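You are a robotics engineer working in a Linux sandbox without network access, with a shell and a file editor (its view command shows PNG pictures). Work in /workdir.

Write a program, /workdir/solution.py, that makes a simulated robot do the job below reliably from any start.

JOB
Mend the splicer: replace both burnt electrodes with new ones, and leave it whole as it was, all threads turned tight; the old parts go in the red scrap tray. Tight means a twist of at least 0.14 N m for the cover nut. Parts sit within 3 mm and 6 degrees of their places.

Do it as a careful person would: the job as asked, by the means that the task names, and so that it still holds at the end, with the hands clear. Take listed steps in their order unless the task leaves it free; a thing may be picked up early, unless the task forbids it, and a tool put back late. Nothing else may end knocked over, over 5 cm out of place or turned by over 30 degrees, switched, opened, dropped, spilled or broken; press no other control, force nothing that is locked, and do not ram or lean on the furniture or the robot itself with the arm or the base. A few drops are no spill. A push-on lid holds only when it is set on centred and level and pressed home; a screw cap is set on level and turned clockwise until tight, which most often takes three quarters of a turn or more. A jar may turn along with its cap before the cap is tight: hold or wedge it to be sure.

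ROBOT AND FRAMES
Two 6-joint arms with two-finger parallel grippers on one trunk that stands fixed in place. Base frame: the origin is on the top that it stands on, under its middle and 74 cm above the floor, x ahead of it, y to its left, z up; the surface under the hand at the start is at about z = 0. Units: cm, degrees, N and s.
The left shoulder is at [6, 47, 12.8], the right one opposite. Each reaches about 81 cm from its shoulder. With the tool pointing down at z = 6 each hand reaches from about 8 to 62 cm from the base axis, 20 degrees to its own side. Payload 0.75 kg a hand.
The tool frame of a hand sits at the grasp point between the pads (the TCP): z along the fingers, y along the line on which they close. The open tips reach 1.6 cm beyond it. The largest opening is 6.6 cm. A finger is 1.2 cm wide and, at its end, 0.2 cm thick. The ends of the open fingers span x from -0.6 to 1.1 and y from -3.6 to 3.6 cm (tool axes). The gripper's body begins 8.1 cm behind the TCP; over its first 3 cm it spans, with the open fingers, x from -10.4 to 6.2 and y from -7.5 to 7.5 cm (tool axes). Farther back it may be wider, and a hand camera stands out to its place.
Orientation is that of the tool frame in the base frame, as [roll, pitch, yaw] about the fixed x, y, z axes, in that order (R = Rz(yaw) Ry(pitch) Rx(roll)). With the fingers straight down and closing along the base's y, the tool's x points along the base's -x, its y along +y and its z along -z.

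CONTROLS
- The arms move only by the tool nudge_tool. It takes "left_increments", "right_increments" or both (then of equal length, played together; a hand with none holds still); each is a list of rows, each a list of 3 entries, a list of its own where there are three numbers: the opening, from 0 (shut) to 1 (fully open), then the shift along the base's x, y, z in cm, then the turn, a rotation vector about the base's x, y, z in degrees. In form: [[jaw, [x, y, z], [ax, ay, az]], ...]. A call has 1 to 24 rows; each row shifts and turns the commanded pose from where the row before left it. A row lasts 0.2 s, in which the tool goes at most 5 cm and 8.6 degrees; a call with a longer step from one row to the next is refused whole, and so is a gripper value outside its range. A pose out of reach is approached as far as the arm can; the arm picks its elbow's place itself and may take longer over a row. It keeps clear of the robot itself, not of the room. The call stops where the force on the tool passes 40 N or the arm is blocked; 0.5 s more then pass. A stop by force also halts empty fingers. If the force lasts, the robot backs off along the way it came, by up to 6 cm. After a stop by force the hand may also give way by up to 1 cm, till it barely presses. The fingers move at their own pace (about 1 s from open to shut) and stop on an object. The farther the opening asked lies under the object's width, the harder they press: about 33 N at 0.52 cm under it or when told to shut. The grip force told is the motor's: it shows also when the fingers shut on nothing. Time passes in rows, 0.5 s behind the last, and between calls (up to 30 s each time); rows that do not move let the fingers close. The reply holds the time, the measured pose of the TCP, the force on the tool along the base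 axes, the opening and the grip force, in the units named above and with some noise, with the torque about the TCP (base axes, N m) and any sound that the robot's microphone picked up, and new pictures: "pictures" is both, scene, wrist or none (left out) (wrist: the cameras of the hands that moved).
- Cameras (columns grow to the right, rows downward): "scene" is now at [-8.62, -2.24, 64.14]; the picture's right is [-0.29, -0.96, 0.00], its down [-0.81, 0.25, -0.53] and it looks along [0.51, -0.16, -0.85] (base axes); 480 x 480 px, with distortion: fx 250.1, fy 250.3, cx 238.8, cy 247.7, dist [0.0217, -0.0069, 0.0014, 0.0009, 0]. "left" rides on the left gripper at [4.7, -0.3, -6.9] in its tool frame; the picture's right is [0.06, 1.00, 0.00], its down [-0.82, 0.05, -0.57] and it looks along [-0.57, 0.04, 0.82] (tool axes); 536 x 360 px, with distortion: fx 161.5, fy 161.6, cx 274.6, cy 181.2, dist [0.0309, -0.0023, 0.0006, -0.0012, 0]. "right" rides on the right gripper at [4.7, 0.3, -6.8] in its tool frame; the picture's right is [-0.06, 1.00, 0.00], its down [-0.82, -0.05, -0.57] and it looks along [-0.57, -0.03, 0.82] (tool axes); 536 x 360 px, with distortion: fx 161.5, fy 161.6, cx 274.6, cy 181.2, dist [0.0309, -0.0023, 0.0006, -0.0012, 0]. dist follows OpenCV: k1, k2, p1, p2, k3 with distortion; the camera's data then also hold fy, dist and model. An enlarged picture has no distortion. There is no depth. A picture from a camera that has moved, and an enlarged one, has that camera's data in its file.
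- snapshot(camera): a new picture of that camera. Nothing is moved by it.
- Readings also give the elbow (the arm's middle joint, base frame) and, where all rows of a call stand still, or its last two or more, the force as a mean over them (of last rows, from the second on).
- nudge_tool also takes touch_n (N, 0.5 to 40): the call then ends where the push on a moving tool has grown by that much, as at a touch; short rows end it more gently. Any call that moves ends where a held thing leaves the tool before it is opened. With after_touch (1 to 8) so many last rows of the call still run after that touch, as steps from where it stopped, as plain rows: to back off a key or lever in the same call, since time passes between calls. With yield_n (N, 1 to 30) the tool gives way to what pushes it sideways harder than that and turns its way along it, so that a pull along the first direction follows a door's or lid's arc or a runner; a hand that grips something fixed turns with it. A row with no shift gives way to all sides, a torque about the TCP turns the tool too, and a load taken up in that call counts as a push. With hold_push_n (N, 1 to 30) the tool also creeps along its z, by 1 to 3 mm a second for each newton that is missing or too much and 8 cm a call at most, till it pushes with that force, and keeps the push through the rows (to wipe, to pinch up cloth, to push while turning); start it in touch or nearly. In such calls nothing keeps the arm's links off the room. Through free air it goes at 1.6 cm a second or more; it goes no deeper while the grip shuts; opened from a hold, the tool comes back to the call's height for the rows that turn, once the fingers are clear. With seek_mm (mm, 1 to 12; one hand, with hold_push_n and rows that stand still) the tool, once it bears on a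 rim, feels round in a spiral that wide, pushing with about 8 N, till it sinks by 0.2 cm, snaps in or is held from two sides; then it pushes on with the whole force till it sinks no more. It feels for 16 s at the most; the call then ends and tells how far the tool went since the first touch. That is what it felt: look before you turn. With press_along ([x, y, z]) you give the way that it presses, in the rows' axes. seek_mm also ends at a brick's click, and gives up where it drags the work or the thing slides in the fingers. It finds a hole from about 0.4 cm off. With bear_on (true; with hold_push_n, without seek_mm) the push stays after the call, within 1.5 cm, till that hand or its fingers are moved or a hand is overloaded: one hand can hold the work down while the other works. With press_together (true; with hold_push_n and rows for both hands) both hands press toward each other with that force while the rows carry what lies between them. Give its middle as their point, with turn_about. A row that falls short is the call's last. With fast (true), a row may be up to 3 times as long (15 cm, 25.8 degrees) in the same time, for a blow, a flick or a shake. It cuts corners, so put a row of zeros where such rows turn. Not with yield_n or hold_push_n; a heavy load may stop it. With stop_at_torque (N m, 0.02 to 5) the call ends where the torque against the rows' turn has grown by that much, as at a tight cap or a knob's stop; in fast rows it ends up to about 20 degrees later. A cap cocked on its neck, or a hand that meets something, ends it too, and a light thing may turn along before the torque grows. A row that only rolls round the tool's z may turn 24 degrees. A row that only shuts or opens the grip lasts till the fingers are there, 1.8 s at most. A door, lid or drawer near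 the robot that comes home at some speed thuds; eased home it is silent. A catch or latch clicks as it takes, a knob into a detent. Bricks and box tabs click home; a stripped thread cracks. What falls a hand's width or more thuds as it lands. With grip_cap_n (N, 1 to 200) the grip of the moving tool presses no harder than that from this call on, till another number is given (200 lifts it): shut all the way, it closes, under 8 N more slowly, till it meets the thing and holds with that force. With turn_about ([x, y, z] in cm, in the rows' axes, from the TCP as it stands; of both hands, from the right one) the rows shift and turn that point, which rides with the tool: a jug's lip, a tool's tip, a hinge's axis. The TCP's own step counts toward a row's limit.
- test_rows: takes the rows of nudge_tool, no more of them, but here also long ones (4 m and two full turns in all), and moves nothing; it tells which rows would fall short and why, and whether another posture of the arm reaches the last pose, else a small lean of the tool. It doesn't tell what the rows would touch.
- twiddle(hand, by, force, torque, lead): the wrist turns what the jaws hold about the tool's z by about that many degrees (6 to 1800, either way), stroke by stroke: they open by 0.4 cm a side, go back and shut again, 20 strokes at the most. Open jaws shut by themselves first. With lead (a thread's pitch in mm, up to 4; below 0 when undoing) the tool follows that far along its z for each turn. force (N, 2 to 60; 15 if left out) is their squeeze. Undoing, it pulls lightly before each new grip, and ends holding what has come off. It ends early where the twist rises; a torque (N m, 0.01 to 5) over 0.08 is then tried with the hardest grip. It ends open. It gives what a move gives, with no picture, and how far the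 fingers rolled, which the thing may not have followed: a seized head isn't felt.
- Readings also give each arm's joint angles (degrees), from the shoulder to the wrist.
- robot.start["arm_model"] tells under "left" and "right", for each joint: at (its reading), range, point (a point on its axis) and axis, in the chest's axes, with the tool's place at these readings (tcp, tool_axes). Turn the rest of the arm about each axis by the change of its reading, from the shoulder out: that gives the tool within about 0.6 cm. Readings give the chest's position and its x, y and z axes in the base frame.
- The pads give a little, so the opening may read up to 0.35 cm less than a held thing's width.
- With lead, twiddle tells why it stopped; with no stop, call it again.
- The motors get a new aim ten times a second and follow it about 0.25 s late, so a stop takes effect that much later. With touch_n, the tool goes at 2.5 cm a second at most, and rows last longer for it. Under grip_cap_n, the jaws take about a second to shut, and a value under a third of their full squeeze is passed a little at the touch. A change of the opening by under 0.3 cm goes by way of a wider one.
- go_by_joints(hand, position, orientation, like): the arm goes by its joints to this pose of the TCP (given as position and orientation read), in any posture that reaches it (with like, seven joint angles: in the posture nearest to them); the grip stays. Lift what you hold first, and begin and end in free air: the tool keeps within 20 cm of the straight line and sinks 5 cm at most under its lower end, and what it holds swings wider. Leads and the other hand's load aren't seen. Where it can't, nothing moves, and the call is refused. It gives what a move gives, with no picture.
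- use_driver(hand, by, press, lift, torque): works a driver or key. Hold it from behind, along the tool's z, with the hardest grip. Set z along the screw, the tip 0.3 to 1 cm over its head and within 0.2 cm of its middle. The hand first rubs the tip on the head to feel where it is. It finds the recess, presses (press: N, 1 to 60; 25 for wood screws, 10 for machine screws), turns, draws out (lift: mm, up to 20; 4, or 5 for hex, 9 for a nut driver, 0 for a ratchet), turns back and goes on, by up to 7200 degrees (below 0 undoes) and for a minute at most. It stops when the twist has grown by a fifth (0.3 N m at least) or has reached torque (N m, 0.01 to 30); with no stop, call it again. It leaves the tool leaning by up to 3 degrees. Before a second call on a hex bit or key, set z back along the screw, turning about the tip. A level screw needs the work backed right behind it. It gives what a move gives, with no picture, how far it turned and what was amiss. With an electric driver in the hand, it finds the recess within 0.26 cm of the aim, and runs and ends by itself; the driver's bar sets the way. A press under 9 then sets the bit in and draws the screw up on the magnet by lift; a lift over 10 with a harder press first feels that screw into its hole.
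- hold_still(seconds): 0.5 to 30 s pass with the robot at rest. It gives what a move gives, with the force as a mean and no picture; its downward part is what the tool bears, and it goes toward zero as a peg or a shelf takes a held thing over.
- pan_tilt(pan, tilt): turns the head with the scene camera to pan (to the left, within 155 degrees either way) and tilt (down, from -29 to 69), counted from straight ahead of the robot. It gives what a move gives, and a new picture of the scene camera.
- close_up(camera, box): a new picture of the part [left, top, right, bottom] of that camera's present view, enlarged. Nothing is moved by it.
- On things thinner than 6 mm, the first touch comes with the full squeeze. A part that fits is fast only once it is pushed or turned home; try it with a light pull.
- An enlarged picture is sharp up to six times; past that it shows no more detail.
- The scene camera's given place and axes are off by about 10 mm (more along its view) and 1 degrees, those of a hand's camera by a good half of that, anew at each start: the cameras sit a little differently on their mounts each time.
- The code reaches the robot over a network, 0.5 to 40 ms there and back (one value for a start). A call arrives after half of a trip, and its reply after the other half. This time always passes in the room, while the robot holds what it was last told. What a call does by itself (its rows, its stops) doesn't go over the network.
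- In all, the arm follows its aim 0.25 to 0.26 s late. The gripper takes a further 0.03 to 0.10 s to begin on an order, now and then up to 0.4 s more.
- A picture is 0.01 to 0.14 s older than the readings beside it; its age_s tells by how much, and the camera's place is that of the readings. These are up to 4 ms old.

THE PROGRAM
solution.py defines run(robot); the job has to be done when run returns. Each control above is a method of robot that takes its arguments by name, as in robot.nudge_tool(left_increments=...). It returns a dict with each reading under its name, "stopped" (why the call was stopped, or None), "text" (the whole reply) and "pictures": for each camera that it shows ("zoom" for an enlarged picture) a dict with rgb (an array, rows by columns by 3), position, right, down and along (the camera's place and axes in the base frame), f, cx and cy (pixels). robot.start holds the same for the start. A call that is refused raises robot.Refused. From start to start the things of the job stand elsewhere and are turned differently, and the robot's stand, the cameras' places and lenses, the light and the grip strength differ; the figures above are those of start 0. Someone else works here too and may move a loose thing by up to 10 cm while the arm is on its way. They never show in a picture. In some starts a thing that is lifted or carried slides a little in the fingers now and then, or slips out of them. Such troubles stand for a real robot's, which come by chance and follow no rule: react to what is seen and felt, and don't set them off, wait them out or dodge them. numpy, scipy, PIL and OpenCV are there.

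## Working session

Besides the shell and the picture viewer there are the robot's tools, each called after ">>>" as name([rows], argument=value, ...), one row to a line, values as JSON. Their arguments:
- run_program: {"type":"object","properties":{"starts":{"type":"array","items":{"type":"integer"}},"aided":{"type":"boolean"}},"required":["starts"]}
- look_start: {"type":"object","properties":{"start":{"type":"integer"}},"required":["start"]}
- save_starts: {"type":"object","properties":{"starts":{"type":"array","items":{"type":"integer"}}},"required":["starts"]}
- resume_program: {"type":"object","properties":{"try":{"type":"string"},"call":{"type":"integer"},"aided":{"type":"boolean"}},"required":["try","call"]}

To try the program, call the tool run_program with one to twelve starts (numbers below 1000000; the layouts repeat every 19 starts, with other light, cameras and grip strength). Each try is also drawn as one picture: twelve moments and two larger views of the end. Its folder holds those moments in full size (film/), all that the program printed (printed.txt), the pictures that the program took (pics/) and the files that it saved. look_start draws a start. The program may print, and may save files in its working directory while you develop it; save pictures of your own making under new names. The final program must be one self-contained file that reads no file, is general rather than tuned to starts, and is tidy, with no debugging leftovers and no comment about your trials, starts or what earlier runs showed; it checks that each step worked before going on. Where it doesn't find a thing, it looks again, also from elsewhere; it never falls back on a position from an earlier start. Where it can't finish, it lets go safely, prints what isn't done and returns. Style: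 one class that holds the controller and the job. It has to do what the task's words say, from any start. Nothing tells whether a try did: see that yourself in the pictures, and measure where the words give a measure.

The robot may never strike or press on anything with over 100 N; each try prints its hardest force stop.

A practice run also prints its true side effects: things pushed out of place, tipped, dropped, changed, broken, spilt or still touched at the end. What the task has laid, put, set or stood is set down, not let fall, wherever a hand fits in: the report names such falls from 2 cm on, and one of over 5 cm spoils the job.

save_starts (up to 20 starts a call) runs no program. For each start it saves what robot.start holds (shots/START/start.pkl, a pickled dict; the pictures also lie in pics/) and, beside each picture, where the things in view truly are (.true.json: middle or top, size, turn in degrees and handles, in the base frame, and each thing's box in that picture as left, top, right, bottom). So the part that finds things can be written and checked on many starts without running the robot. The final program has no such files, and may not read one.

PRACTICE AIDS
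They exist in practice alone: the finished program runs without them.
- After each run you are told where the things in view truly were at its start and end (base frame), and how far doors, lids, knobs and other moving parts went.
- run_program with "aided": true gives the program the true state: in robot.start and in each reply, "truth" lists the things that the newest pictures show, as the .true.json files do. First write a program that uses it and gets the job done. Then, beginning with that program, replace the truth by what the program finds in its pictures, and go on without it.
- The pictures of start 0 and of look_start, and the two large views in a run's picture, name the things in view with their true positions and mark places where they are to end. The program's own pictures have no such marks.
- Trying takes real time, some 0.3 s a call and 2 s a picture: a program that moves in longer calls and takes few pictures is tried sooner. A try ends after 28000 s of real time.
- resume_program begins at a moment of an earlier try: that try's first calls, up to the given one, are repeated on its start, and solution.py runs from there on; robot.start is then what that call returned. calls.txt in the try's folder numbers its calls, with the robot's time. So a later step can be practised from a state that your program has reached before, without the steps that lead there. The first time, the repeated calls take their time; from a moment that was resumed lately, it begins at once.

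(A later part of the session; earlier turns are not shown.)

```bash
cd /workdir && ls && wc -l src/*.py && cat build.sh && cat src/z_dev.py
```

```text
__pycache__
build.sh
ctl.py
ctl_old.py
dbg.py
dev.py
e1.py
e2.py
e3.py
e4.py
e5.py
ed.py
ep.sh
ex.py
eyes.pkl
fallen.pk
kin.py
lg.sh
lib.py
models.py
mont.py
o0.txt
o1.txt
pics
plot.py
runs
shots
show.py
sidenuts.pk
solution.py
src
src_v1
src_v2
src_v3
start0
t1.py
t10.py
t11.py
t12.py
t13.py
t14.py
t15.py
t16.py
t17.py
t18.py
t19.py
t2.py
t20.py
t21.py
t22.py
t23.py
t24.py
t25.py
t26.py
t27.py
t28.py
t29.py
t3.py
t30.py
t31.py
t32.py
t33.py
t34.py
t35.py
t36.py
t37.py
t38.py
t39.py
t4.py
t40.py
t41.py
t42.py
t43.py
t44.py
t45.py
t46.py
t47.py
t48.py
t49.py
t5.py
t50.py
t51.py
t52.py
t53.py
t54.py
t55.py
t56.py
t57.py
t58.py
t6.py
t60.py
t61.py
t62.py
t63.py
t64.py
t65.py
t66.py
t67.py
t68.py
t7.py
t8.py
t9.py
vis.py
   473 src/a_vision.py
   230 src/b_things.py
   132 src/c_arm.py
  1000 src/d_job.py
   159 src/z_dev.py
  1994 total
#!/bin/bash
# build.sh final | build.sh dev [LAST] [RESUME]
cd /workdir; cat src/[a-d]_*.py > solution.py
if [ "$1" = dev ]; then cat src/z_dev.py >> solution.py; printf "LAST = %s\nRESUME = '%s'\n" "${2:-None}" "$3" >> solution.py; fi
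python3 -m py_compile solution.py && wc -l solution.py


# ================================================================ DEV ONLY
import pickle as _pk, time as _tm, traceback as _tb, os as _os
np.set_printoptions(precision=2, suppress=True, linewidth=220)
_LOG = None
_S = NS(calls=0, views=0, t=0.0, t0=_tm.time(), depth=0, job=None, truth=None, reply=None, truths=[], drop=False, dropped=None, rng=None, lost=[])
def _six(T): return np.r_[T[:3, 3], Rot.from_matrix(T[:3, :3]).as_rotvec(degrees=True)]
def log(*a):
    global _LOG
    if _LOG is None: _LOG = open('log.txt', 'w')
    print('%4d %4.0f %4.0f %s' % (_S.calls, _S.t, _tm.time() - _S.t0, ' ' * _S.depth), *a, file=_LOG, flush=True)
class _Robot:
    def __init__(s, r): s.r = r; s.start = r.start; s.Refused = r.Refused
    def __getattr__(s, n):
        def call(**k):
            try: reply = getattr(s.r, n)(**k)
            except s.r.Refused as e: _S.calls += 1; log('REFUSED', n, e); raise
            _S.calls += 1; _S.t = reply.get('t', _S.t)
            if 'left_position' in reply: _S.reply = reply
            if reply.get('stopped'): log('STOP', reply['stopped'][:150])
            for key in reply:
                if 'heard' in key and reply[key]: log('SOUND', key, reply[key])
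            if n == 'test_rows' and 'short' in reply['text']: log('test_rows', reply['text'][:150])
            if reply.get('truth'): _S.truth = reply['truth']; _S.truths.append(reply['truth'])
            return reply
        return call
def _short(x):
    if isinstance(x, NS):
        if hasattr(x, 'name'): return x.name
        if hasattr(x, 'grasp'): return 'way(%s cost %.1f grasp %s to %s %s)' % (x.arm.name, x.cost, _six(x.grasp.T @ pose(TIPS, DOWN)).round(1), _short(x.carrier), _six(x.place).round())
        if hasattr(x, 'held'): return 'g%.1f' % x.width
        if hasattr(x, 'rgb'): return 'v%d' % getattr(x, 'n', -1)
        if hasattr(x, 'quality'): return 'q %.2f d %.1f %s' % (x.quality, x.doubt, _six(x.T))
    if isinstance(x, np.ndarray): return str(_six(x @ pose(TIPS, DOWN)) if x.shape == (4, 4) else x if x.size < 8 else x.shape)
    if isinstance(x, (float, np.floating)): return '%.2f' % x
    if isinstance(x, list): return '[%d]' % len(x) if not x or not isinstance(x[0], np.ndarray) else ' '.join(str(p.round(1)) for p in x)
    if isinstance(x, tuple) and x and isinstance(x[0], list): return ' | '.join(_short(y) for y in x)
    if callable(x): return ''
    return str(x)
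def _wrap(name, enter):
    f = getattr(SplicerRepair, name)
    def g(self, *a, **k):
        text = name + ' ' + ' '.join(_short(x) for x in a); c = _S.calls
        if enter: log('>', text); _S.depth += 1
        try: r = f(self, *a, **k)
        except Setback as e:
            _S.setbacks = getattr(_S, 'setbacks', 0) + (not getattr(e, 'told', 0))
            if _S.setbacks > MAXSET: log('SETBACK in', text, ':', e); raise SystemError('too many setbacks')
            if not getattr(e, 'told', 0): log('SETBACK in', text, ':', e); DROP or print('SB', _S.calls, str(e)[:70]); e.told = 1
            raise
        finally: _S.depth -= enter
        extra = ''
        if name in ('track', 'find') and a[1].T is not None: extra = 'on %s %s' % (_short(a[1].on), _six(a[1].T))
        if name in ('settle', 'lower'): extra = 'calls %d err %s' % (_S.calls - c, apply(a[1], TIPS) - apply(a[0].T, TIPS))
        if name in ('shut', 'roll'): extra = 'w %.2f tw %.2f q5 %.1f lag %.2f z %.2f' % (a[0].width, a[0].twist, np.degrees(a[0].q[5]), np.degrees(a[0].aim - a[0].q)[5], a[0].T[2, 3])
        if name in ('level', 'calibrate_lean'): extra = 'lean %s' % np.degrees(a[0].lean)
        if name == 'check_hold': extra = 'held %s' % _six(inv(a[2].T) @ pose(TIPS, DOWN))
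        if name == 'calibrate_eye': extra = str(a[0].eye[:3, 3])
        if name == 'follow':
            if len(a[1]) == 1 and a[0].jaw == 0 and VERBOSE: log('   follow1 z %.2f' % a[0].T[2, 3])
            return r
        if not enter or r is not None or extra: log('<' if enter else '-', name if enter else text, '=', _short(r), extra)
        return r
    setattr(SplicerRepair, name, g)
VERBOSE = False; MAXSET = 7; DROP = 0
for _n in 'leads retrieve move pick put seat slide_in screw_on press_home set_down find search survey recover unscrew tighten calibrate_lean orient sight_deck'.split(): _wrap(_n, 1)
for _n in 'plan travel settle lower shut check_hold comes_off roll track level calibrate_eye follow'.split(): _wrap(_n, 0)
_send = SplicerRepair.send
def _send2(self, arm, aims, **k):
    before = arm.aim.copy(), arm.q.copy()
    try: return _send(self, arm, aims, **k)
    finally:
        with open('sends.pkl', 'ab') as f: _pk.dump((_S.calls, arm.name, before[0], before[1], np.array(aims), arm.q.copy(), arm.jaw, arm.width, _S.reply[arm.name + '_ft_force'], _S.reply[arm.name + '_torque'], _S.reply[arm.name + '_joint angles']), f)
SplicerRepair.send = _send2
_look, _match = SplicerRepair.look, SplicerRepair.match
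def _look2(self, arm, *a, **k):
    _S.truth = None; v = _look(self, arm, *a, **k); _S.views += 1; v.n = _S.views
    d = dict(vars(v)); d['jpg'] = cv2.imencode('.jpg', d.pop('rgb').astype(np.uint8)[..., ::-1], [1, 95])[1]
    d['truth'] = _S.truth; d['state'] = {t.name: (t.on and t.on.name, t.T, where(t)) for t in self.known()}
    d['arm'] = arm and (arm.name, arm.T, arm.width)
    _os.makedirs('v', exist_ok=True); _pk.dump(NS(**d), open('v/%03d.pkl' % v.n, 'wb')); return v
def _match2(self, view, item, prior, spread, loose=None):
    r = _match(self, view, item, prior, spread, loose)
    if spread[3] not in (12, 6): log('  match', _short(view), item.name, spread, _short(r), 'shift', gap(prior, r.T)[:3])
    if r.quality > .45 or spread[3] not in (12, 6):
      with open('v/fits.pkl', 'ab') as f: _pk.dump((view.n, item.name, prior, spread, loose and loose.name, r.T, r.quality), f)
    return r
SplicerRepair.look, SplicerRepair.match = _look2, _match2
_KIND = {'nut': 'cover nut', 'cover': 'electrode cover', 'burnt electrode': 'burnt electrode', 'new electrode': 'new electrode', 'bridge': 'mirror bridge', 'hood': 'wind hood'}
def _centre(item): return apply(where(item), (item.corners.min(0) + item.corners.max(0)) / 2)
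def _true(job, item):
    kind = [v for k, v in _KIND.items() if item.name.endswith(k)][0]
    twins = [_centre(o) for o in job.known() if o is not item and o.name.endswith(kind.split()[-1]) and o.cue.colour == item.cue.colour]
    for truth in _S.truths[::-1]:
        mine = [t for t in truth if t['name'] == kind and 'centre' in t]
        far = lambda t: min([np.linalg.norm(t['centre'] - c) for c in twins] + [99])
        if len(mine) > len(twins) or mine and max(map(far, mine)) > 2: return max(mine, key=far)
_go, _search, _chart = SplicerRepair.go, SplicerRepair.recover, SplicerRepair.glance
def _chart2(self, item):
    d = _chart(self, item); log('chart v%d' % _S.views); _pk.dump(NS(**{k: v for k, v in vars(d).items() if k != 'table'}), open('v/chart%03d.pk' % _S.views, 'wb')); return d
def _go2(self, arm, goal):
    item = self.load_of(arm)
    if not (item and _S.drop): return _go(self, arm, goal)
    _S.drop = False; path = self.route(arm, goal)
    if path is None: raise Setback('no way')
    if _S.rng.random() > .15: self.follow(arm, path[1:_S.rng.integers(1, len(path)) + 1])
    log('DROP', item.name, 'from', _centre(item))
    self.open(arm, min(arm.width + 1.5, 6.6)); self.line(arm, backed(arm.T, 1.0)); self.open(arm, 0.0); self.robot.hold_still(seconds=2)
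    _S.dropped = item; _S.truths = []
    raise Setback('dev drop')
def _search2(self, item):
    if item.seat is None or not _S.dropped or item.on in self.arms and item.on.width >= EMPTY: return _search(self, item)
    try: _search(self, item); fail = None
    except Setback as e: fail = e
    t = _true(self, item); err = np.linalg.norm(_centre(item) - t['centre']) if t else -1
    log('VERDICT', item.name, 'NONE' if fail else 'WRONG' if err > 1.8 else 'ok', 'err %.1f' % err, _centre(item), 'tilt %.0f' % angle(where(item)[:3, 2], (0, 0, 1)), 'true', t and (t['centre'], t['tilt'], t['yaw']))
    if t and t['centre'][2] > -1 and (fail or err > 1.8):
        c = np.array(t['centre']); arm = self.peer(c + [0, 0, 1]); view = self.look(arm, c, 2.0 if arm else 6.0)
        place = np.r_[c[:2], max(c[2] - item.cue.patch[2] / 2, 10) if c[2] > 9 else 0]
        best = max((self.match(view, item, p, (0.8, 0.6, 14.0, 12.0) if c[2] > 9 else (1.0, .3, .8, 12.0)) for p in self.guesses(item, item.cue, place)), key=evidence)
        item.on = self.carrier_at(item, best.T[:3, 3]); item.T = inv(where(item.on)) @ best.T
        log('GUIDED v%d' % view.n, _short(best), _centre(item), 'tilt %.0f' % angle(where(item)[:3, 2], (0, 0, 1)))
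    elif fail: raise SystemError('lost')
SplicerRepair.go, SplicerRepair.recover, SplicerRepair.glance = _go2, _search2, _chart2
def run(robot):
    _S.rng = np.random.default_rng(int(abs(robot.start['pictures']['scene']['rgb'].sum())) if 'scene' in robot.start.get('pictures', {}) else 1)
    r = _Robot(robot)
    if RESUME:
        job = SplicerRepair.__new__(SplicerRepair); state, first = _pk.load(open(RESUME, 'rb'))
        _S.reply = state['reply']; _S.calls = int(RESUME[:-4].split('_')[-1])
        fresh = SplicerRepair.__new__(SplicerRepair); fresh.synchronise = lambda arm: None
        fresh.__init__(NS(start=_pk.load(open('/workdir/shots/0/start.pkl', 'rb'))))
        for old, new in zip(state['things'], fresh.things): vars(old).update({k: v for k, v in vars(new).items() if k not in ('T', 'on', 'seat')})
        vars(job).update({k: v for k, v in vars(fresh).items() if k != 'synchronise'})
        vars(job).update(state); job.robot = r; job.absorb(robot.start if 'left_position' in robot.start else state['reply'])
    else: job = SplicerRepair(r); first = 0
    steps = job.steps()[:LAST]
    def step(k, name, f):
        def g():
            log('=====', k, name)
            if k: _pk.dump(({**{a: b for a, b in vars(job).items() if a not in ('robot', 'steps')}, 'reply': {a: b for a, b in _S.reply.items() if a != 'pictures'}}, k), open('state%02d_%d.pkl' % (k, _S.calls), 'wb'))
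            _S.setbacks = 0; _S.dropped = None; _S.drop = k not in (0, 2) and _S.rng.random() < DROP and _tm.time() - _S.t0 < 4500
            if not DROP: return f()
            if any(name.endswith(x) or x.endswith('cover') and k > 13 and k < 17 for x in _S.lost): return log('SKIPPED')
            try: f(); _S.dropped and (log('RECOVERED', name), print('recovered', k))
            except (Setback, SystemError) as e:
                log('GIVEUP', name, e); print('GIVEUP', k, e); _S.lost.append(name.split(' the ')[-1]); _S.setbacks = 0
                item = [t for t in job.things if name.endswith(t.name)]
                if not item or job.seated(item[0]) and k < 10: raise SystemError('cannot go on')
                for arm in job.arms:
                    if job.load_of(arm): job.load_of(arm).T = None; job.load_of(arm).on = None
                    job.open(arm, 4.0 if arm.width < 3.5 else 6.6)
                    if not at_home(arm) and reachable(solve(arm, backed(arm.T, HOVER))): job.line(arm, backed(arm.T, HOVER))
        return name, g
    job.steps = lambda: [step(k, *s) for k, s in enumerate(steps)][first:]
    try: job.run()
    except Exception: log(_tb.format_exc()); print(_tb.format_exc()[-600:])
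    log('END', {t.name: (t.on and t.on.name, _six(where(t)).round(1).tolist()) for t in job.known()})
```

```bash
cd /workdir && cat src/c_arm.py
```

```text
# ---------------------------------------------------------------- the arms

JOINTS = [0, 1, 3, 4, 5, 6]
UPPER_ARM, BEND, FOREARM, WRIST = 30.596, np.radians(11.23), 30.0, 19.98
LIMITS = np.radians([(-170, -100, 25, -170, 10, -171), (170, 68, 175, 170, 123, 171)])
FULL_OPENING = 6.6
HAND = wireframe([box(3.5, 7.5, (-11.1, -8.1)), box((-10.4, -3.5), 2.3, (-13.5, -8.1)),
                  box((3.5, 6.4), 2.3, (-11, -6.3)), box(2.3, 5.5, (-8.1, -5.5))], 3.0)


def make_arm(name, side, start):
    """An arm. Its joint angles q are counted alike for both arms: waist, shoulder, elbow, forearm, pitch, roll."""
    axes = np.transpose([(0.06 * side, 0.998, 0), (-0.817, 0.049 * side, -0.575), (-0.574, 0.035 * side, 0.818)])
    shoulder = np.add(start['arm_model'][name]['point'][1], start['chest position'])
    return NS(name=name, on=None, shoulder=shoulder, signs=np.array([-side, 1, 1, -side, 1, -side]),
              home=pose((shoulder[0] + 28, shoulder[1], 33), DOWN), lean=np.zeros(3), jaw=1.0,
              eye=pose((4.7, -0.3 * side, -6.8), Rot.from_matrix(axes).as_matrix()),
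              lens=make_view(start['pictures'][name]))


def at_home(arm):
    return np.linalg.norm(arm.T[:3, 3] - arm.home[:3, 3]) < 2


def forward(arm, q):
    """The tool's pose as it is read, the elbow and the wrist."""
    waist, shoulder, elbow, twist, pitch, roll = np.moveaxis(q, -1, 0)
    first = arm.shoulder + UPPER_ARM * (about(2, waist) @ about(1, shoulder + BEND))[..., 2]
    forearm = about(2, waist) @ about(1, shoulder + elbow)
    second = first + FOREARM * forearm[..., 2]
    R = forearm @ about(2, twist) @ about(1, pitch) @ about(2, roll)
    return pose(second + WRIST * R[..., 2], R), first, second


def inverse(arm, T):
    """The joint angles at which the tool's pose is read as T; they break the limits where T is out of reach."""
    x, y, z = np.moveaxis(T[..., :3, 3] - WRIST * T[..., :3, 2] - arm.shoulder, -1, 0)
    waist, out = np.arctan2(y, x), np.hypot(x, y)
    fold = np.arccos(np.clip((out ** 2 + z ** 2 - UPPER_ARM ** 2 - FOREARM ** 2) / (2 * UPPER_ARM * FOREARM), -1, 1))
    upper = np.arctan2(out, z) - np.arctan2(FOREARM * np.sin(fold), UPPER_ARM + FOREARM * np.cos(fold))
    M = (about(2, waist) @ about(1, upper + fold)).swapaxes(-1, -2) @ T[..., :3, :3]
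    return np.stack([waist, upper - BEND, fold + BEND, np.arctan2(M[..., 1, 2], M[..., 0, 2]),
                     np.arccos(np.clip(M[..., 2, 2], -1, 1)), np.arctan2(M[..., 2, 1], -M[..., 2, 0])], -1)


def reachable(q):
    return ((q > LIMITS[0]) & (q < LIMITS[1])).all(-1)


def polar(arm, p):
    """How far from the shoulder's axis a point lies, and in which direction."""
    x, y, _ = np.moveaxis(p - arm.shoulder, -1, 0)
    return np.hypot(x, y), np.arctan2(y, x)


def leaned(arm, T, sign=1):
    """The tool's true pose from the one that is read (sign 1), or the other way (sign -1)."""
    _, bearing = polar(arm, T[..., :3, 3])
    return pose(T[..., :3, 3], turn(sign * about(2, bearing) @ arm.lean) @ T[..., :3, :3])


def solve(arm, T):
    return inverse(arm, leaned(arm, T, -1))


def backed(T, height):
    """The tool's pose drawn back along its fingers."""
    return T @ pose((0, 0, -height))


def dead_band(arm, q):
    """The middle and half the width of the range in which each joint's aim may lie without moving the joint."""
    reach, _ = polar(arm, forward(arm, q)[0][:3, 3])
    return (np.radians([0, -0.021 * reach, -0.5, 0, 0, 0]),
            np.radians([0.12, 0.1 + 0.015 * reach, 0.47, 0.18, 0.3, 0.13]))


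def joint_path(corners):
    """Joint angles in small steps along straight lines through the corners."""
    steps = np.radians([3, 3, 4, 6, 6, 7])
    return np.vstack([corners[0]] + [np.linspace(a, b, int(np.abs((b - a) / steps).max()) + 2)[1:]
                                     for a, b in zip(corners, corners[1:])])


def raised(arm, q, height, most):
    """Corners of a path from q up to the height, with the tool upright, and from there in to a reach of most."""
    p = forward(arm, q)[0][:3, 3]
    reach, bearing = polar(arm, p)
    reach = np.clip(reach, 21, [99, most])
    upright = at(arm.shoulder[0] + reach * np.cos(bearing), arm.shoulder[1] + reach * np.sin(bearing),
                 max(p[2], height), np.degrees(bearing - q[5])) @ pose(R=DOWN)
    corners = solve(arm, upright)
    corners[:, 5] = q[5]
    return list(corners[reachable(corners)])


def strain(arm, T):
    """How awkward tool poses are: far out, close to the arm's own foot, or with the wrist wound up."""
    q = solve(arm, np.stack([T, backed(T, HOVER)]))
    reach, _ = polar(arm, T[..., :3, 3])
    body, _ = polar(arm, backed(T, 8.1)[..., :3, 3])
    cost = ((reach - 32).clip(0) / 13) ** 4 + ((20 - body).clip(0) / 2) ** 2 + (q[0, ..., 5] / np.radians(160)) ** 4
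    return np.where(reachable(q).all(0) & (body > 15), cost, np.inf)


def clearance(arm, q, width, load, solids):
    """For each row of joint angles the room left between the solids and the arm with its load (points in the
    tool's frame); below zero where they come too close, or the hand to the table."""
    T, elbow, wrist = forward(arm, q)
    T = leaned(arm, T)
    ends = np.vstack([wireframe(fingers(width), 1.5), load])
    tool = np.vstack([ends, HAND]) @ T[:, :3, :3].swapaxes(1, 2) + T[:, None, :3, 3]
    links = np.concatenate([np.linspace(a, b, 8, axis=1) for a, b in (
        (np.broadcast_to(arm.shoulder, elbow.shape), elbow), (elbow, wrist), (wrist, backed(T, 13)[:, :3, 3]))], 1)
    margins = np.repeat([0.2, 0.6, 2.8], [len(ends), len(HAND), links.shape[1]])
    room = (distance(np.concatenate([tool, links], 1), solids) - margins).min(1)
    return np.where(tool[:, len(ends):, 2].min(1) > 1.5, room, -9.0)


def as_rows(arm, aims, longest=(4.8, 8.4, 23.0)):
    """The rows of nudge_tool that lead from the arm's present aim through these; longest holds a row's most for
    a shift, a turn and a mere roll."""
    poses, rows = forward(arm, np.vstack([arm.aim, aims]))[0], []
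    for A, B in zip(poses, poses[1:]):
        d = gap(A, B)
        shift, turned = np.linalg.norm(d[:3]), np.degrees(np.linalg.norm(d[3:]))
        rolling = shift < 1e-3 and np.linalg.norm(np.cross(d[3:], B[:3, 2])) < 1e-4
        n = int(max(shift / longest[0], turned / longest[2 if rolling else 1])) + 1
        rows += [[float(arm.jaw), (d[:3] / n).tolist(), np.degrees(d[3:] / n).tolist()]] * n
    return rows
```

```bash
cd /workdir && sed -n 1,340p src/d_job.py
```

```text
# ---------------------------------------------------------------- the controller and the job

HOVER, NEAR = 5.0, 1.6
LOST, ROUGH, FINE = (2.0, 1.5, 4.0, 5.0), (1.0, 0.4, 0.8, 4.0), (0.2, 0.2, 0.7, 1.5)
FALLEN = (0.5, 0.5, 8.0, 8.0)
CONFIRMED = 0.5
TRIES = 14
EMPTY, KNURL = 0.5, 1.85  # the least openings at which the fingers hold anything, and a nut by its head
TIGHT = 0.14
WIGGLE = ((0, 0), (1, 0), (-1, 0), (0, 1), (0, -1), (2, 0), (-2, 0), (0, 2), (0, -2))
SIDES = (None, 0, 120, 240)
NO_LOAD = np.zeros((0, 3))
DECK_GRID = np.dstack(np.broadcast_arrays(*np.ogrid[-10:10:0.1, -10:10:0.1], 0.8))
Setback = RuntimeError  # raised where a step did not work out


class SplicerRepair:
    def __init__(self, robot):
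        self.robot = robot
        self.snapped = True
        self.arms = [make_arm('left', 1, robot.start), make_arm('right', -1, robot.start)]
        self.absorb(robot.start)
        for arm in self.arms:
            self.synchronise(arm)
        self.splicer, self.tray, self.holder, self.leaflet = make_splicer(), make_tray(), make_holder(), make_leaflet()
        self.hood, self.bridge = make_hood(), make_bridge()
        sides = (('first', 1), ('second', -1))
        self.nuts = [make_nut(f'{which} cover nut', side) for which, side in sides]
        self.covers = [make_cover(f'{which} electrode cover', side) for which, side in sides]
        self.burnt = [make_electrode(f'{which} burnt electrode', side, BROWN, SOOT) for which, side in sides]
        self.new = [make_electrode(f'{which} new electrode', side, WHITE, WHITE) for which, side in sides]
        fitted = [self.hood, self.bridge, *self.nuts, *self.covers, *self.burnt]
        for item in fitted:
            item.on, item.T = self.splicer, item.seat
        self.things = [self.leaflet, self.splicer, self.tray, self.holder, *self.new, *fitted]
        self.stand = make_stand(self.arms)
        self.head = self.table = self.outset = None
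        self.misses, self.finds = [], []
        self.head_error = np.zeros(3)

    # ------------------------------------------------------------ moving an arm

    def listen(self, reply):
        """Notes whether the hood was last heard to snap in or to pop off."""
        heard = str(reply.get('heard'))
        if 'snap' in heard or 'pop' in heard:
            self.snapped = heard.rfind('snap') > heard.rfind('pop')
        return reply

    def absorb(self, reply):
        for arm in self.arms:
            R = Rot.from_euler('xyz', reply[arm.name + '_orientation'], degrees=True).as_matrix()
            read = pose(reply[arm.name + '_position'], R)
            arm.q, arm.T = inverse(arm, read), leaned(arm, read)
            arm.width, arm.twist = reply[arm.name + '_gripper_width'], reply[arm.name + '_torque'][2]
            arm.force = np.array(reply[arm.name + '_ft_force'])
        return self.listen(reply)

    def synchronise(self, arm):
        """Gives the arm an absolute aim at the place where it rests, so that the aim is known from here on."""
        aim = arm.q + dead_band(arm, arm.q)[0]
        T = forward(arm, aim)[0]
        try:
            self.absorb(self.robot.go_by_joints(
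                hand=arm.name, position=T[:3, 3].tolist(),
                orientation=Rot.from_matrix(T[:3, :3]).as_euler('xyz', degrees=True).tolist(),
                like=np.insert(np.degrees(arm.q) * arm.signs, 2, 0).tolist()))
            arm.aim = aim
        except self.robot.Refused:
            arm.aim = arm.q

    def send(self, arm, aims, **options):
        """Sends the arm through these aims (joint angles). False if a twist stopped it, as was asked for."""
        rows, due = as_rows(arm, aims), forward(arm, arm.aim)[0][:3, 3]
        for chunk in (rows[first:first + 24] for first in range(0, len(rows), 24)):
            reply = self.absorb(self.robot.nudge_tool(**{arm.name + '_increments': chunk}, **options))
            due = due + np.sum([shift for _, shift, _ in chunk], 0)
            if reply['stopped'] or np.linalg.norm(arm.T[:3, 3] - due) > 4:
                self.synchronise(arm)
                if 'stop_at_torque' in options and 'torque' in str(reply['stopped']):
                    return False
                raise Setback(f'the {arm.name} arm was stopped: {reply["stopped"] or "it fell short"}')
        arm.aim = aims[-1]
        return True

    def follow(self, arm, path, gain=0.45):
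        """Moves through these joint angles, with each joint's aim a dead band ahead of it. The true aim drifts from
        the one that is reckoned, so this share of what is missing at the end is put down to that."""
        path = np.vstack([arm.q, path])
        sides = np.sign(np.diff(path, axis=0)) * (np.ptp(path, axis=0) > np.radians(0.04))
        bands = [dead_band(arm, q) for q in path]
        self.send(arm, [q + middle + side * half
                        for q, (middle, half), side in zip(path, bands, np.vstack([0.8 * sides[0], sides]))])
        if np.linalg.norm(forward(arm, path[-1])[0][:3, 3] - arm.T[:3, 3]) > 1.2:
            self.synchronise(arm)
            raise Setback(f'the {arm.name} hand did not get to where it was sent')
        arm.aim = arm.aim - gain * (path[-1] - arm.q)

    def line(self, arm, goal, step=1.5, gain=0.45):
        d = gap(arm.T, goal)
        n = int(max(np.linalg.norm(d[:3]) / step, np.degrees(np.linalg.norm(d[3:])) / 6)) + 1
        path = solve(arm, blend(arm.T, goal, np.arange(1, n + 1) / n))
        if not (np.abs(path - LIMITS.mean(0)) < np.ptp(LIMITS, axis=0) / 2 + np.radians(2)).all():
            raise Setback(f'a place is out of the {arm.name} arm\'s reach')
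        self.follow(arm, path, gain)

    def relax(self, arm):
        """Sets each joint's aim to the middle of its dead band, where it neither pushes nor creeps."""
        self.send(arm, [arm.q + dead_band(arm, arm.q)[0]])

    def roll(self, arm, angle, rate=22.0, **options):
        """Turns the hand alone to this angle of its last joint, by rate degrees a row."""
        goal = np.r_[arm.aim[:5], np.radians(angle)]
        n = int(np.degrees(abs(goal[5] - arm.aim[5])) / rate) + 1
        return self.send(arm, np.linspace(arm.aim, goal, n + 1)[1:], **options)

    def settle(self, arm, goal, point=TIPS, within=0.07, height=0.13):
        """Brings a point that rides with the tool to where it lies when the tool is at the goal."""
        for attempt in range(12):
            error = apply(goal, point) - apply(arm.T, point)
            turned = np.degrees(np.linalg.norm(gap(arm.T, goal)[3:]))
            if max(np.hypot(*error[:2]) / within, abs(error[2]) / height, turned / 0.8) < 1 + max(attempt - 4, 0) / 4:
                return
            self.line(arm, goal)
        raise Setback(f'the {arm.name} hand does not come to its place')

    def lower(self, arm, goal, step=0.4):
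        """Goes to the goal in short stages; how far short of it the tool meets something. A tool that lags behind
        but feels nothing is given a push, since its joints may merely stick."""
        start, way, forces = arm.T, goal[:3, 3] - arm.T[:3, 3], []
        n = int(np.linalg.norm(way) / step) + 1
        way /= np.linalg.norm(way)
        for stage in blend(start, goal, np.arange(1, n + 1) / n):
            self.line(arm, stage, 0.25, 0.25)
            forces.append(-arm.force @ way)
            reached, felt = arm.T[:3, 3], forces[-1] - forces[0]
            lags = (stage[:3, 3] - reached) @ way > 0.25
            if felt > (5 if lags else 14):
                break
            if lags:
                self.line(arm, pose(0.3 * way) @ stage, 0.25, 0)
                if (arm.T[:3, 3] - reached) @ way < 0.12:
                    break
                reached = arm.T[:3, 3]
        self.relax(arm)
        return (goal[:3, 3] - reached) @ way

    def open(self, arm, width):
        if abs(arm.jaw * FULL_OPENING - width) > 0.01:
            arm.jaw = width / FULL_OPENING
            self.send(arm, [arm.aim])

    def shut(self, arm, item, grasp):
        self.relax(arm)
        arm.jaw = 0.0
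        self.send(arm, [arm.aim], grip_cap_n=item.squeeze)
        if abs(arm.width + 0.09 - grasp.width) > grasp.slack:
            raise Setback(f'the fingers did not get hold of the {item.name}')

    # ------------------------------------------------------------ planning

    def load_of(self, arm):
        return next((item for item in self.things if item.on is arm), None)

    def known(self):
        return [item for item in self.things if item.T is not None and (item.on is None or item.on.T is not None)]

    def seated(self, item):
        """Whether a part sits on its guides in the splicer, and does not merely lie on the deck."""
        return item.on is self.splicer and apart(item.T, item.seat) < 0.45 and upright(item.T) \
            and item.T[2, 3] < item.seat[2, 3] + item.entry + 0.3

    def fallen(self, item):
        return not self.seated(item) if item.on is self.splicer else not upright(where(item))

    def detail(self, *spared):
        """The solids of the splicer and of what is on it."""
        return [s for item in self.known() if self.splicer in (item, item.on) and item not in spared
                for s in placed(item.model, where(item))]

    def obstacles(self, *spared):
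        """The solids to keep clear of. Sparing the splicer spares what sits in it."""
        return self.stand + [s for item in self.known() if item not in spared and item.on not in self.arms
                             and not (item.on is self.splicer and item.on in spared)
                             for s in placed(item.bulk, where(item))]

    def cost(self, arm, T, width, load, solids):
        """How awkward and how cramped these tool poses are, and the way down to them; infinite where they fail."""
        cost = strain(arm, T)
        able = np.isfinite(cost)
        if able.any():
            room = np.minimum(*(clearance(arm, solve(arm, backed(T[able], height)), width, load, solids)
                                for height in (0, HOVER)))
            cost[able] += np.where(room > 0, (3 - room).clip(0) ** 2, np.inf)
        return cost

    def paths(self, arm, end):
        """Joint paths to these joint angles that keep clear of all things: the low and roomy ones first."""
        item, solids, found = self.load_of(arm), self.obstacles(), []
        load = apply(item.T, wireframe(item.bulk, 2.0)) if item else NO_LOAD
        for height, most in product((0, 14, 18, 22, 26, 30, 34), (60, 44, 32)):
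            path = joint_path([arm.q, *raised(arm, arm.q, height, most), *raised(arm, end, height, most)[::-1], end])
            room = clearance(arm, path, arm.width, load, solids)
            if room.min() > min(room[0], room[-1], 0.3) - 0.3:
                found.append((((4 - room).clip(0) ** 2).sum() + 0.05 * len(path) + 0.05 * height, path))
                found.sort(key=lambda entry: entry[0])
            if room.min() > min(room[0], room[-1], 4) - 0.1:
                yield found.pop(0)[1]
        yield from (path for _, path in found)

    def route(self, arm, goal, onward=0.0):
        """A joint path to the goal on which the arm also keeps clear of the robot itself, and from whose end it can
        go onward along its fingers; None if there is none."""
        end, beyond = solve(arm, goal), solve(arm, backed(goal, -onward))
        for path in self.paths(arm, end) if reachable(end) else ():
            aims = np.vstack([path[np.linspace(0, len(path) - 1, 16).astype(int)[1:]], beyond])
            verdict = self.robot.test_rows(**{arm.name + '_increments': as_rows(arm, aims, (50, 120, 120))})['text']
            if 'fall short' not in verdict:
                return path
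            if 'no clear posture' in verdict:
                break
        return None

    def go(self, arm, goal):
        path = self.route(arm, goal)
        if path is None:
            raise Setback(f'there is no free way for the {arm.name} arm')
        self.follow(arm, path[1:])

    def make_way(self, arm=None):
        """Takes all other arms to their homes."""
        for other in self.arms:
            if other is not arm and not at_home(other):
                self.go(other, other.home)

    def travel(self, arm, goal):
        self.make_way(arm)
        self.go(arm, goal)

    def can_approach(self, arm, goal):
        self.make_way(arm)
        return self.route(arm, backed(goal, HOVER), HOVER + 0.3) is not None

    def places(self, item, carrier):
        """Where a part may be put, in the frame of what carries it: its seat, the tray's floor or the free mat."""
        if carrier is self.splicer:
            return item.seat[None]
        if carrier is self.tray:
            x, y, yaw = np.transpose(list(product(np.linspace(-3, 3, 5), (-1.3, 0, 1.3), range(0, 360, 30))))
            places = at(x, y, carrier.floor, yaw)
            corners = places[:, :2, :3] @ item.corners.T + places[:, :2, 3:]
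            return places[(np.abs(corners).max(2) < (4.4, 3.0)).all(1)]
        spots = self.table.places[::3, ::3][self.table.room[::3, ::3] > item.radius + 2.5]
        spots = spots[distance(spots + [0, 0, 0.2], self.obstacles()) > item.radius + 2]
        x, y, _ = np.repeat(spots, 4, 0).T
        return at(x, y, 0, np.tile([0, 90, 180, 270], len(spots)))

    def put_costs(self, arm, item, grasp, carrier, places):
        T = where(carrier) @ places @ grasp.held
        cost = self.cost(arm, T, grasp.opening, apply(inv(grasp.held), wireframe(item.bulk, 2.0)),
                         self.obstacles(item, carrier))
        if carrier is self.tray:
            cost[self.cost(arm, T, grasp.opening, NO_LOAD, placed(carrier.walls, carrier.T)) == np.inf] = np.inf
        if carrier is None:
            reach, _ = polar(arm, T[:, :3, 3])
            room = distance(places[:, :3, 3] * [1, 1, 0] + [0, 0, 0.2], self.obstacles(item)) - item.radius
            cost += ((26 - reach).clip(0) / 3) ** 2 + (5 - room).clip(0) ** 2
            cost += np.linalg.norm(T[:, :2, 3] - self.splicer.T[:2, 3], axis=1) / 15
        return cost

    def pick_costs(self, arm, item, grasps):
        """What it costs to take a part up by each of these grasps; more along a line on which the fingers missed."""
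        T = where(item) @ np.array([grasp.T for grasp in grasps])
        cost = self.cost(arm, T, max(grasp.opening for grasp in grasps), NO_LOAD, self.obstacles(item, item.on))
        misses = sum(np.abs(T[:, :3, 1] @ line) > 0.9 for line in self.misses)
        return cost + [grasp.cost for grasp in grasps] + 5 * misses

    def picks(self, item, carrier):
        """The arms and grasps by which a part can be taken up for this goal, or is held, each with its cost. It takes
        a usual grasp to get it out of the splicer or into it."""
        if item.on in self.arms:
            return [(0.0, item.on, grasp(inv(item.T), item.on.width, min(item.on.width + 1.3, FULL_OPENING)))]
        if self.seated(item) or carrier is self.splicer:
            grasps = [] if self.fallen(item) else item.grasps
        else:
            grasps = makeshifts(item, self.detail(item) if item.on is self.splicer else [])
        picks = [(cost, arm, option) for arm in self.arms if grasps
                 for cost, option in zip(self.pick_costs(arm, item, grasps), grasps) if cost < np.inf]
        picks.sort(key=lambda pick: -pick[0])
        return list({(arm.name, sketch(option.held)): (cost, arm, option) for cost, arm, option in picks}.values())

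    def carries(self, item, carrier, places, sequels=None):
        """The ways to take a part to one of the places. Each has its stops, where an arm must be able to get, and these
        begin with that of the place's sequel."""
        picks, sequels = self.picks(item, carrier), sequels or [NS(cost=0.0, stops=[])] * len(places)
        if carrier is self.splicer:
            options = [(cost, arm, grasp, np.eye(4)) for cost, arm, grasp in picks if fits_in(item, grasp.held)]
        else:
            options = [(cost + extra, arm, grasp, stance) for cost, arm, grasp in picks
                       for extra, stance in stances(item, grasp.held)]
        for cost, arm, grasp, stance in sorted(options, key=lambda option: option[0])[:40]:
            first = [] if item.on is arm else [(arm, where(item) @ grasp.T)]
            ends = places @ stance
            for put, place, goal, sequel in zip(self.put_costs(arm, item, grasp, carrier, ends), ends,
                                                where(carrier) @ ends @ grasp.held, sequels):
                if put < np.inf:
                    yield NS(cost=cost + put + sequel.cost, arm=arm, grasp=grasp, carrier=carrier, place=place,
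                             stops=[*sequel.stops, (arm, goal), *first])

    def relays(self, item, carrier):
        """The ways to take a part to a spot on the mat, from which a hand can take it on to its goal."""
        spots, places, sequels = self.places(item, None), self.places(item, carrier), {}
        for arm, grasp in product(self.arms, item.grasps):
            last = self.put_costs(arm, item, grasp, carrier, places)
            if last.min() < np.inf and self.can_approach(arm, where(carrier) @ places[last.argmin()] @ grasp.held):
                for k, cost in enumerate(self.put_costs(arm, item, grasp, None, spots) + last.min() + grasp.cost + 2):
                    if cost < (sequels[k].cost if k in sequels else np.inf):
                        sequels[k] = NS(cost=cost, stops=[(arm, spots[k] @ grasp.T)])
        return list(self.carries(item, None, spots[list(sequels)], list(sequels.values())))

    def ways(self, item, carrier):
        """The ways to take a part to its goal, or to a spot from which it can get there; the best first."""
        direct = sorted(self.carries(item, carrier, self.places(item, carrier)), key=lambda way: way.cost)
        yield from (way for way in direct if way.cost < 10)
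        others = [way for way in direct if way.cost >= 10] + (self.relays(item, carrier) if carrier else [])
        yield from sorted(others, key=lambda way: way.cost)

    def plan(self, item, carrier):
        """The best way on which the arms can get to all its stops."""
        barred = set()
        for way in self.ways(item, carrier):
            stops = {(arm.name, sketch(goal)): (arm, goal) for arm, goal in way.stops}
            if len(barred) < 300 and barred.isdisjoint(stops):
                failed = next((key for key, stop in stops.items() if not self.can_approach(*stop)), None)
                if failed is None:
                    return way
                barred.add(failed)
        raise Setback(f'there is no way to take the {item.name} to its place')

    # ------------------------------------------------------------ looking
```

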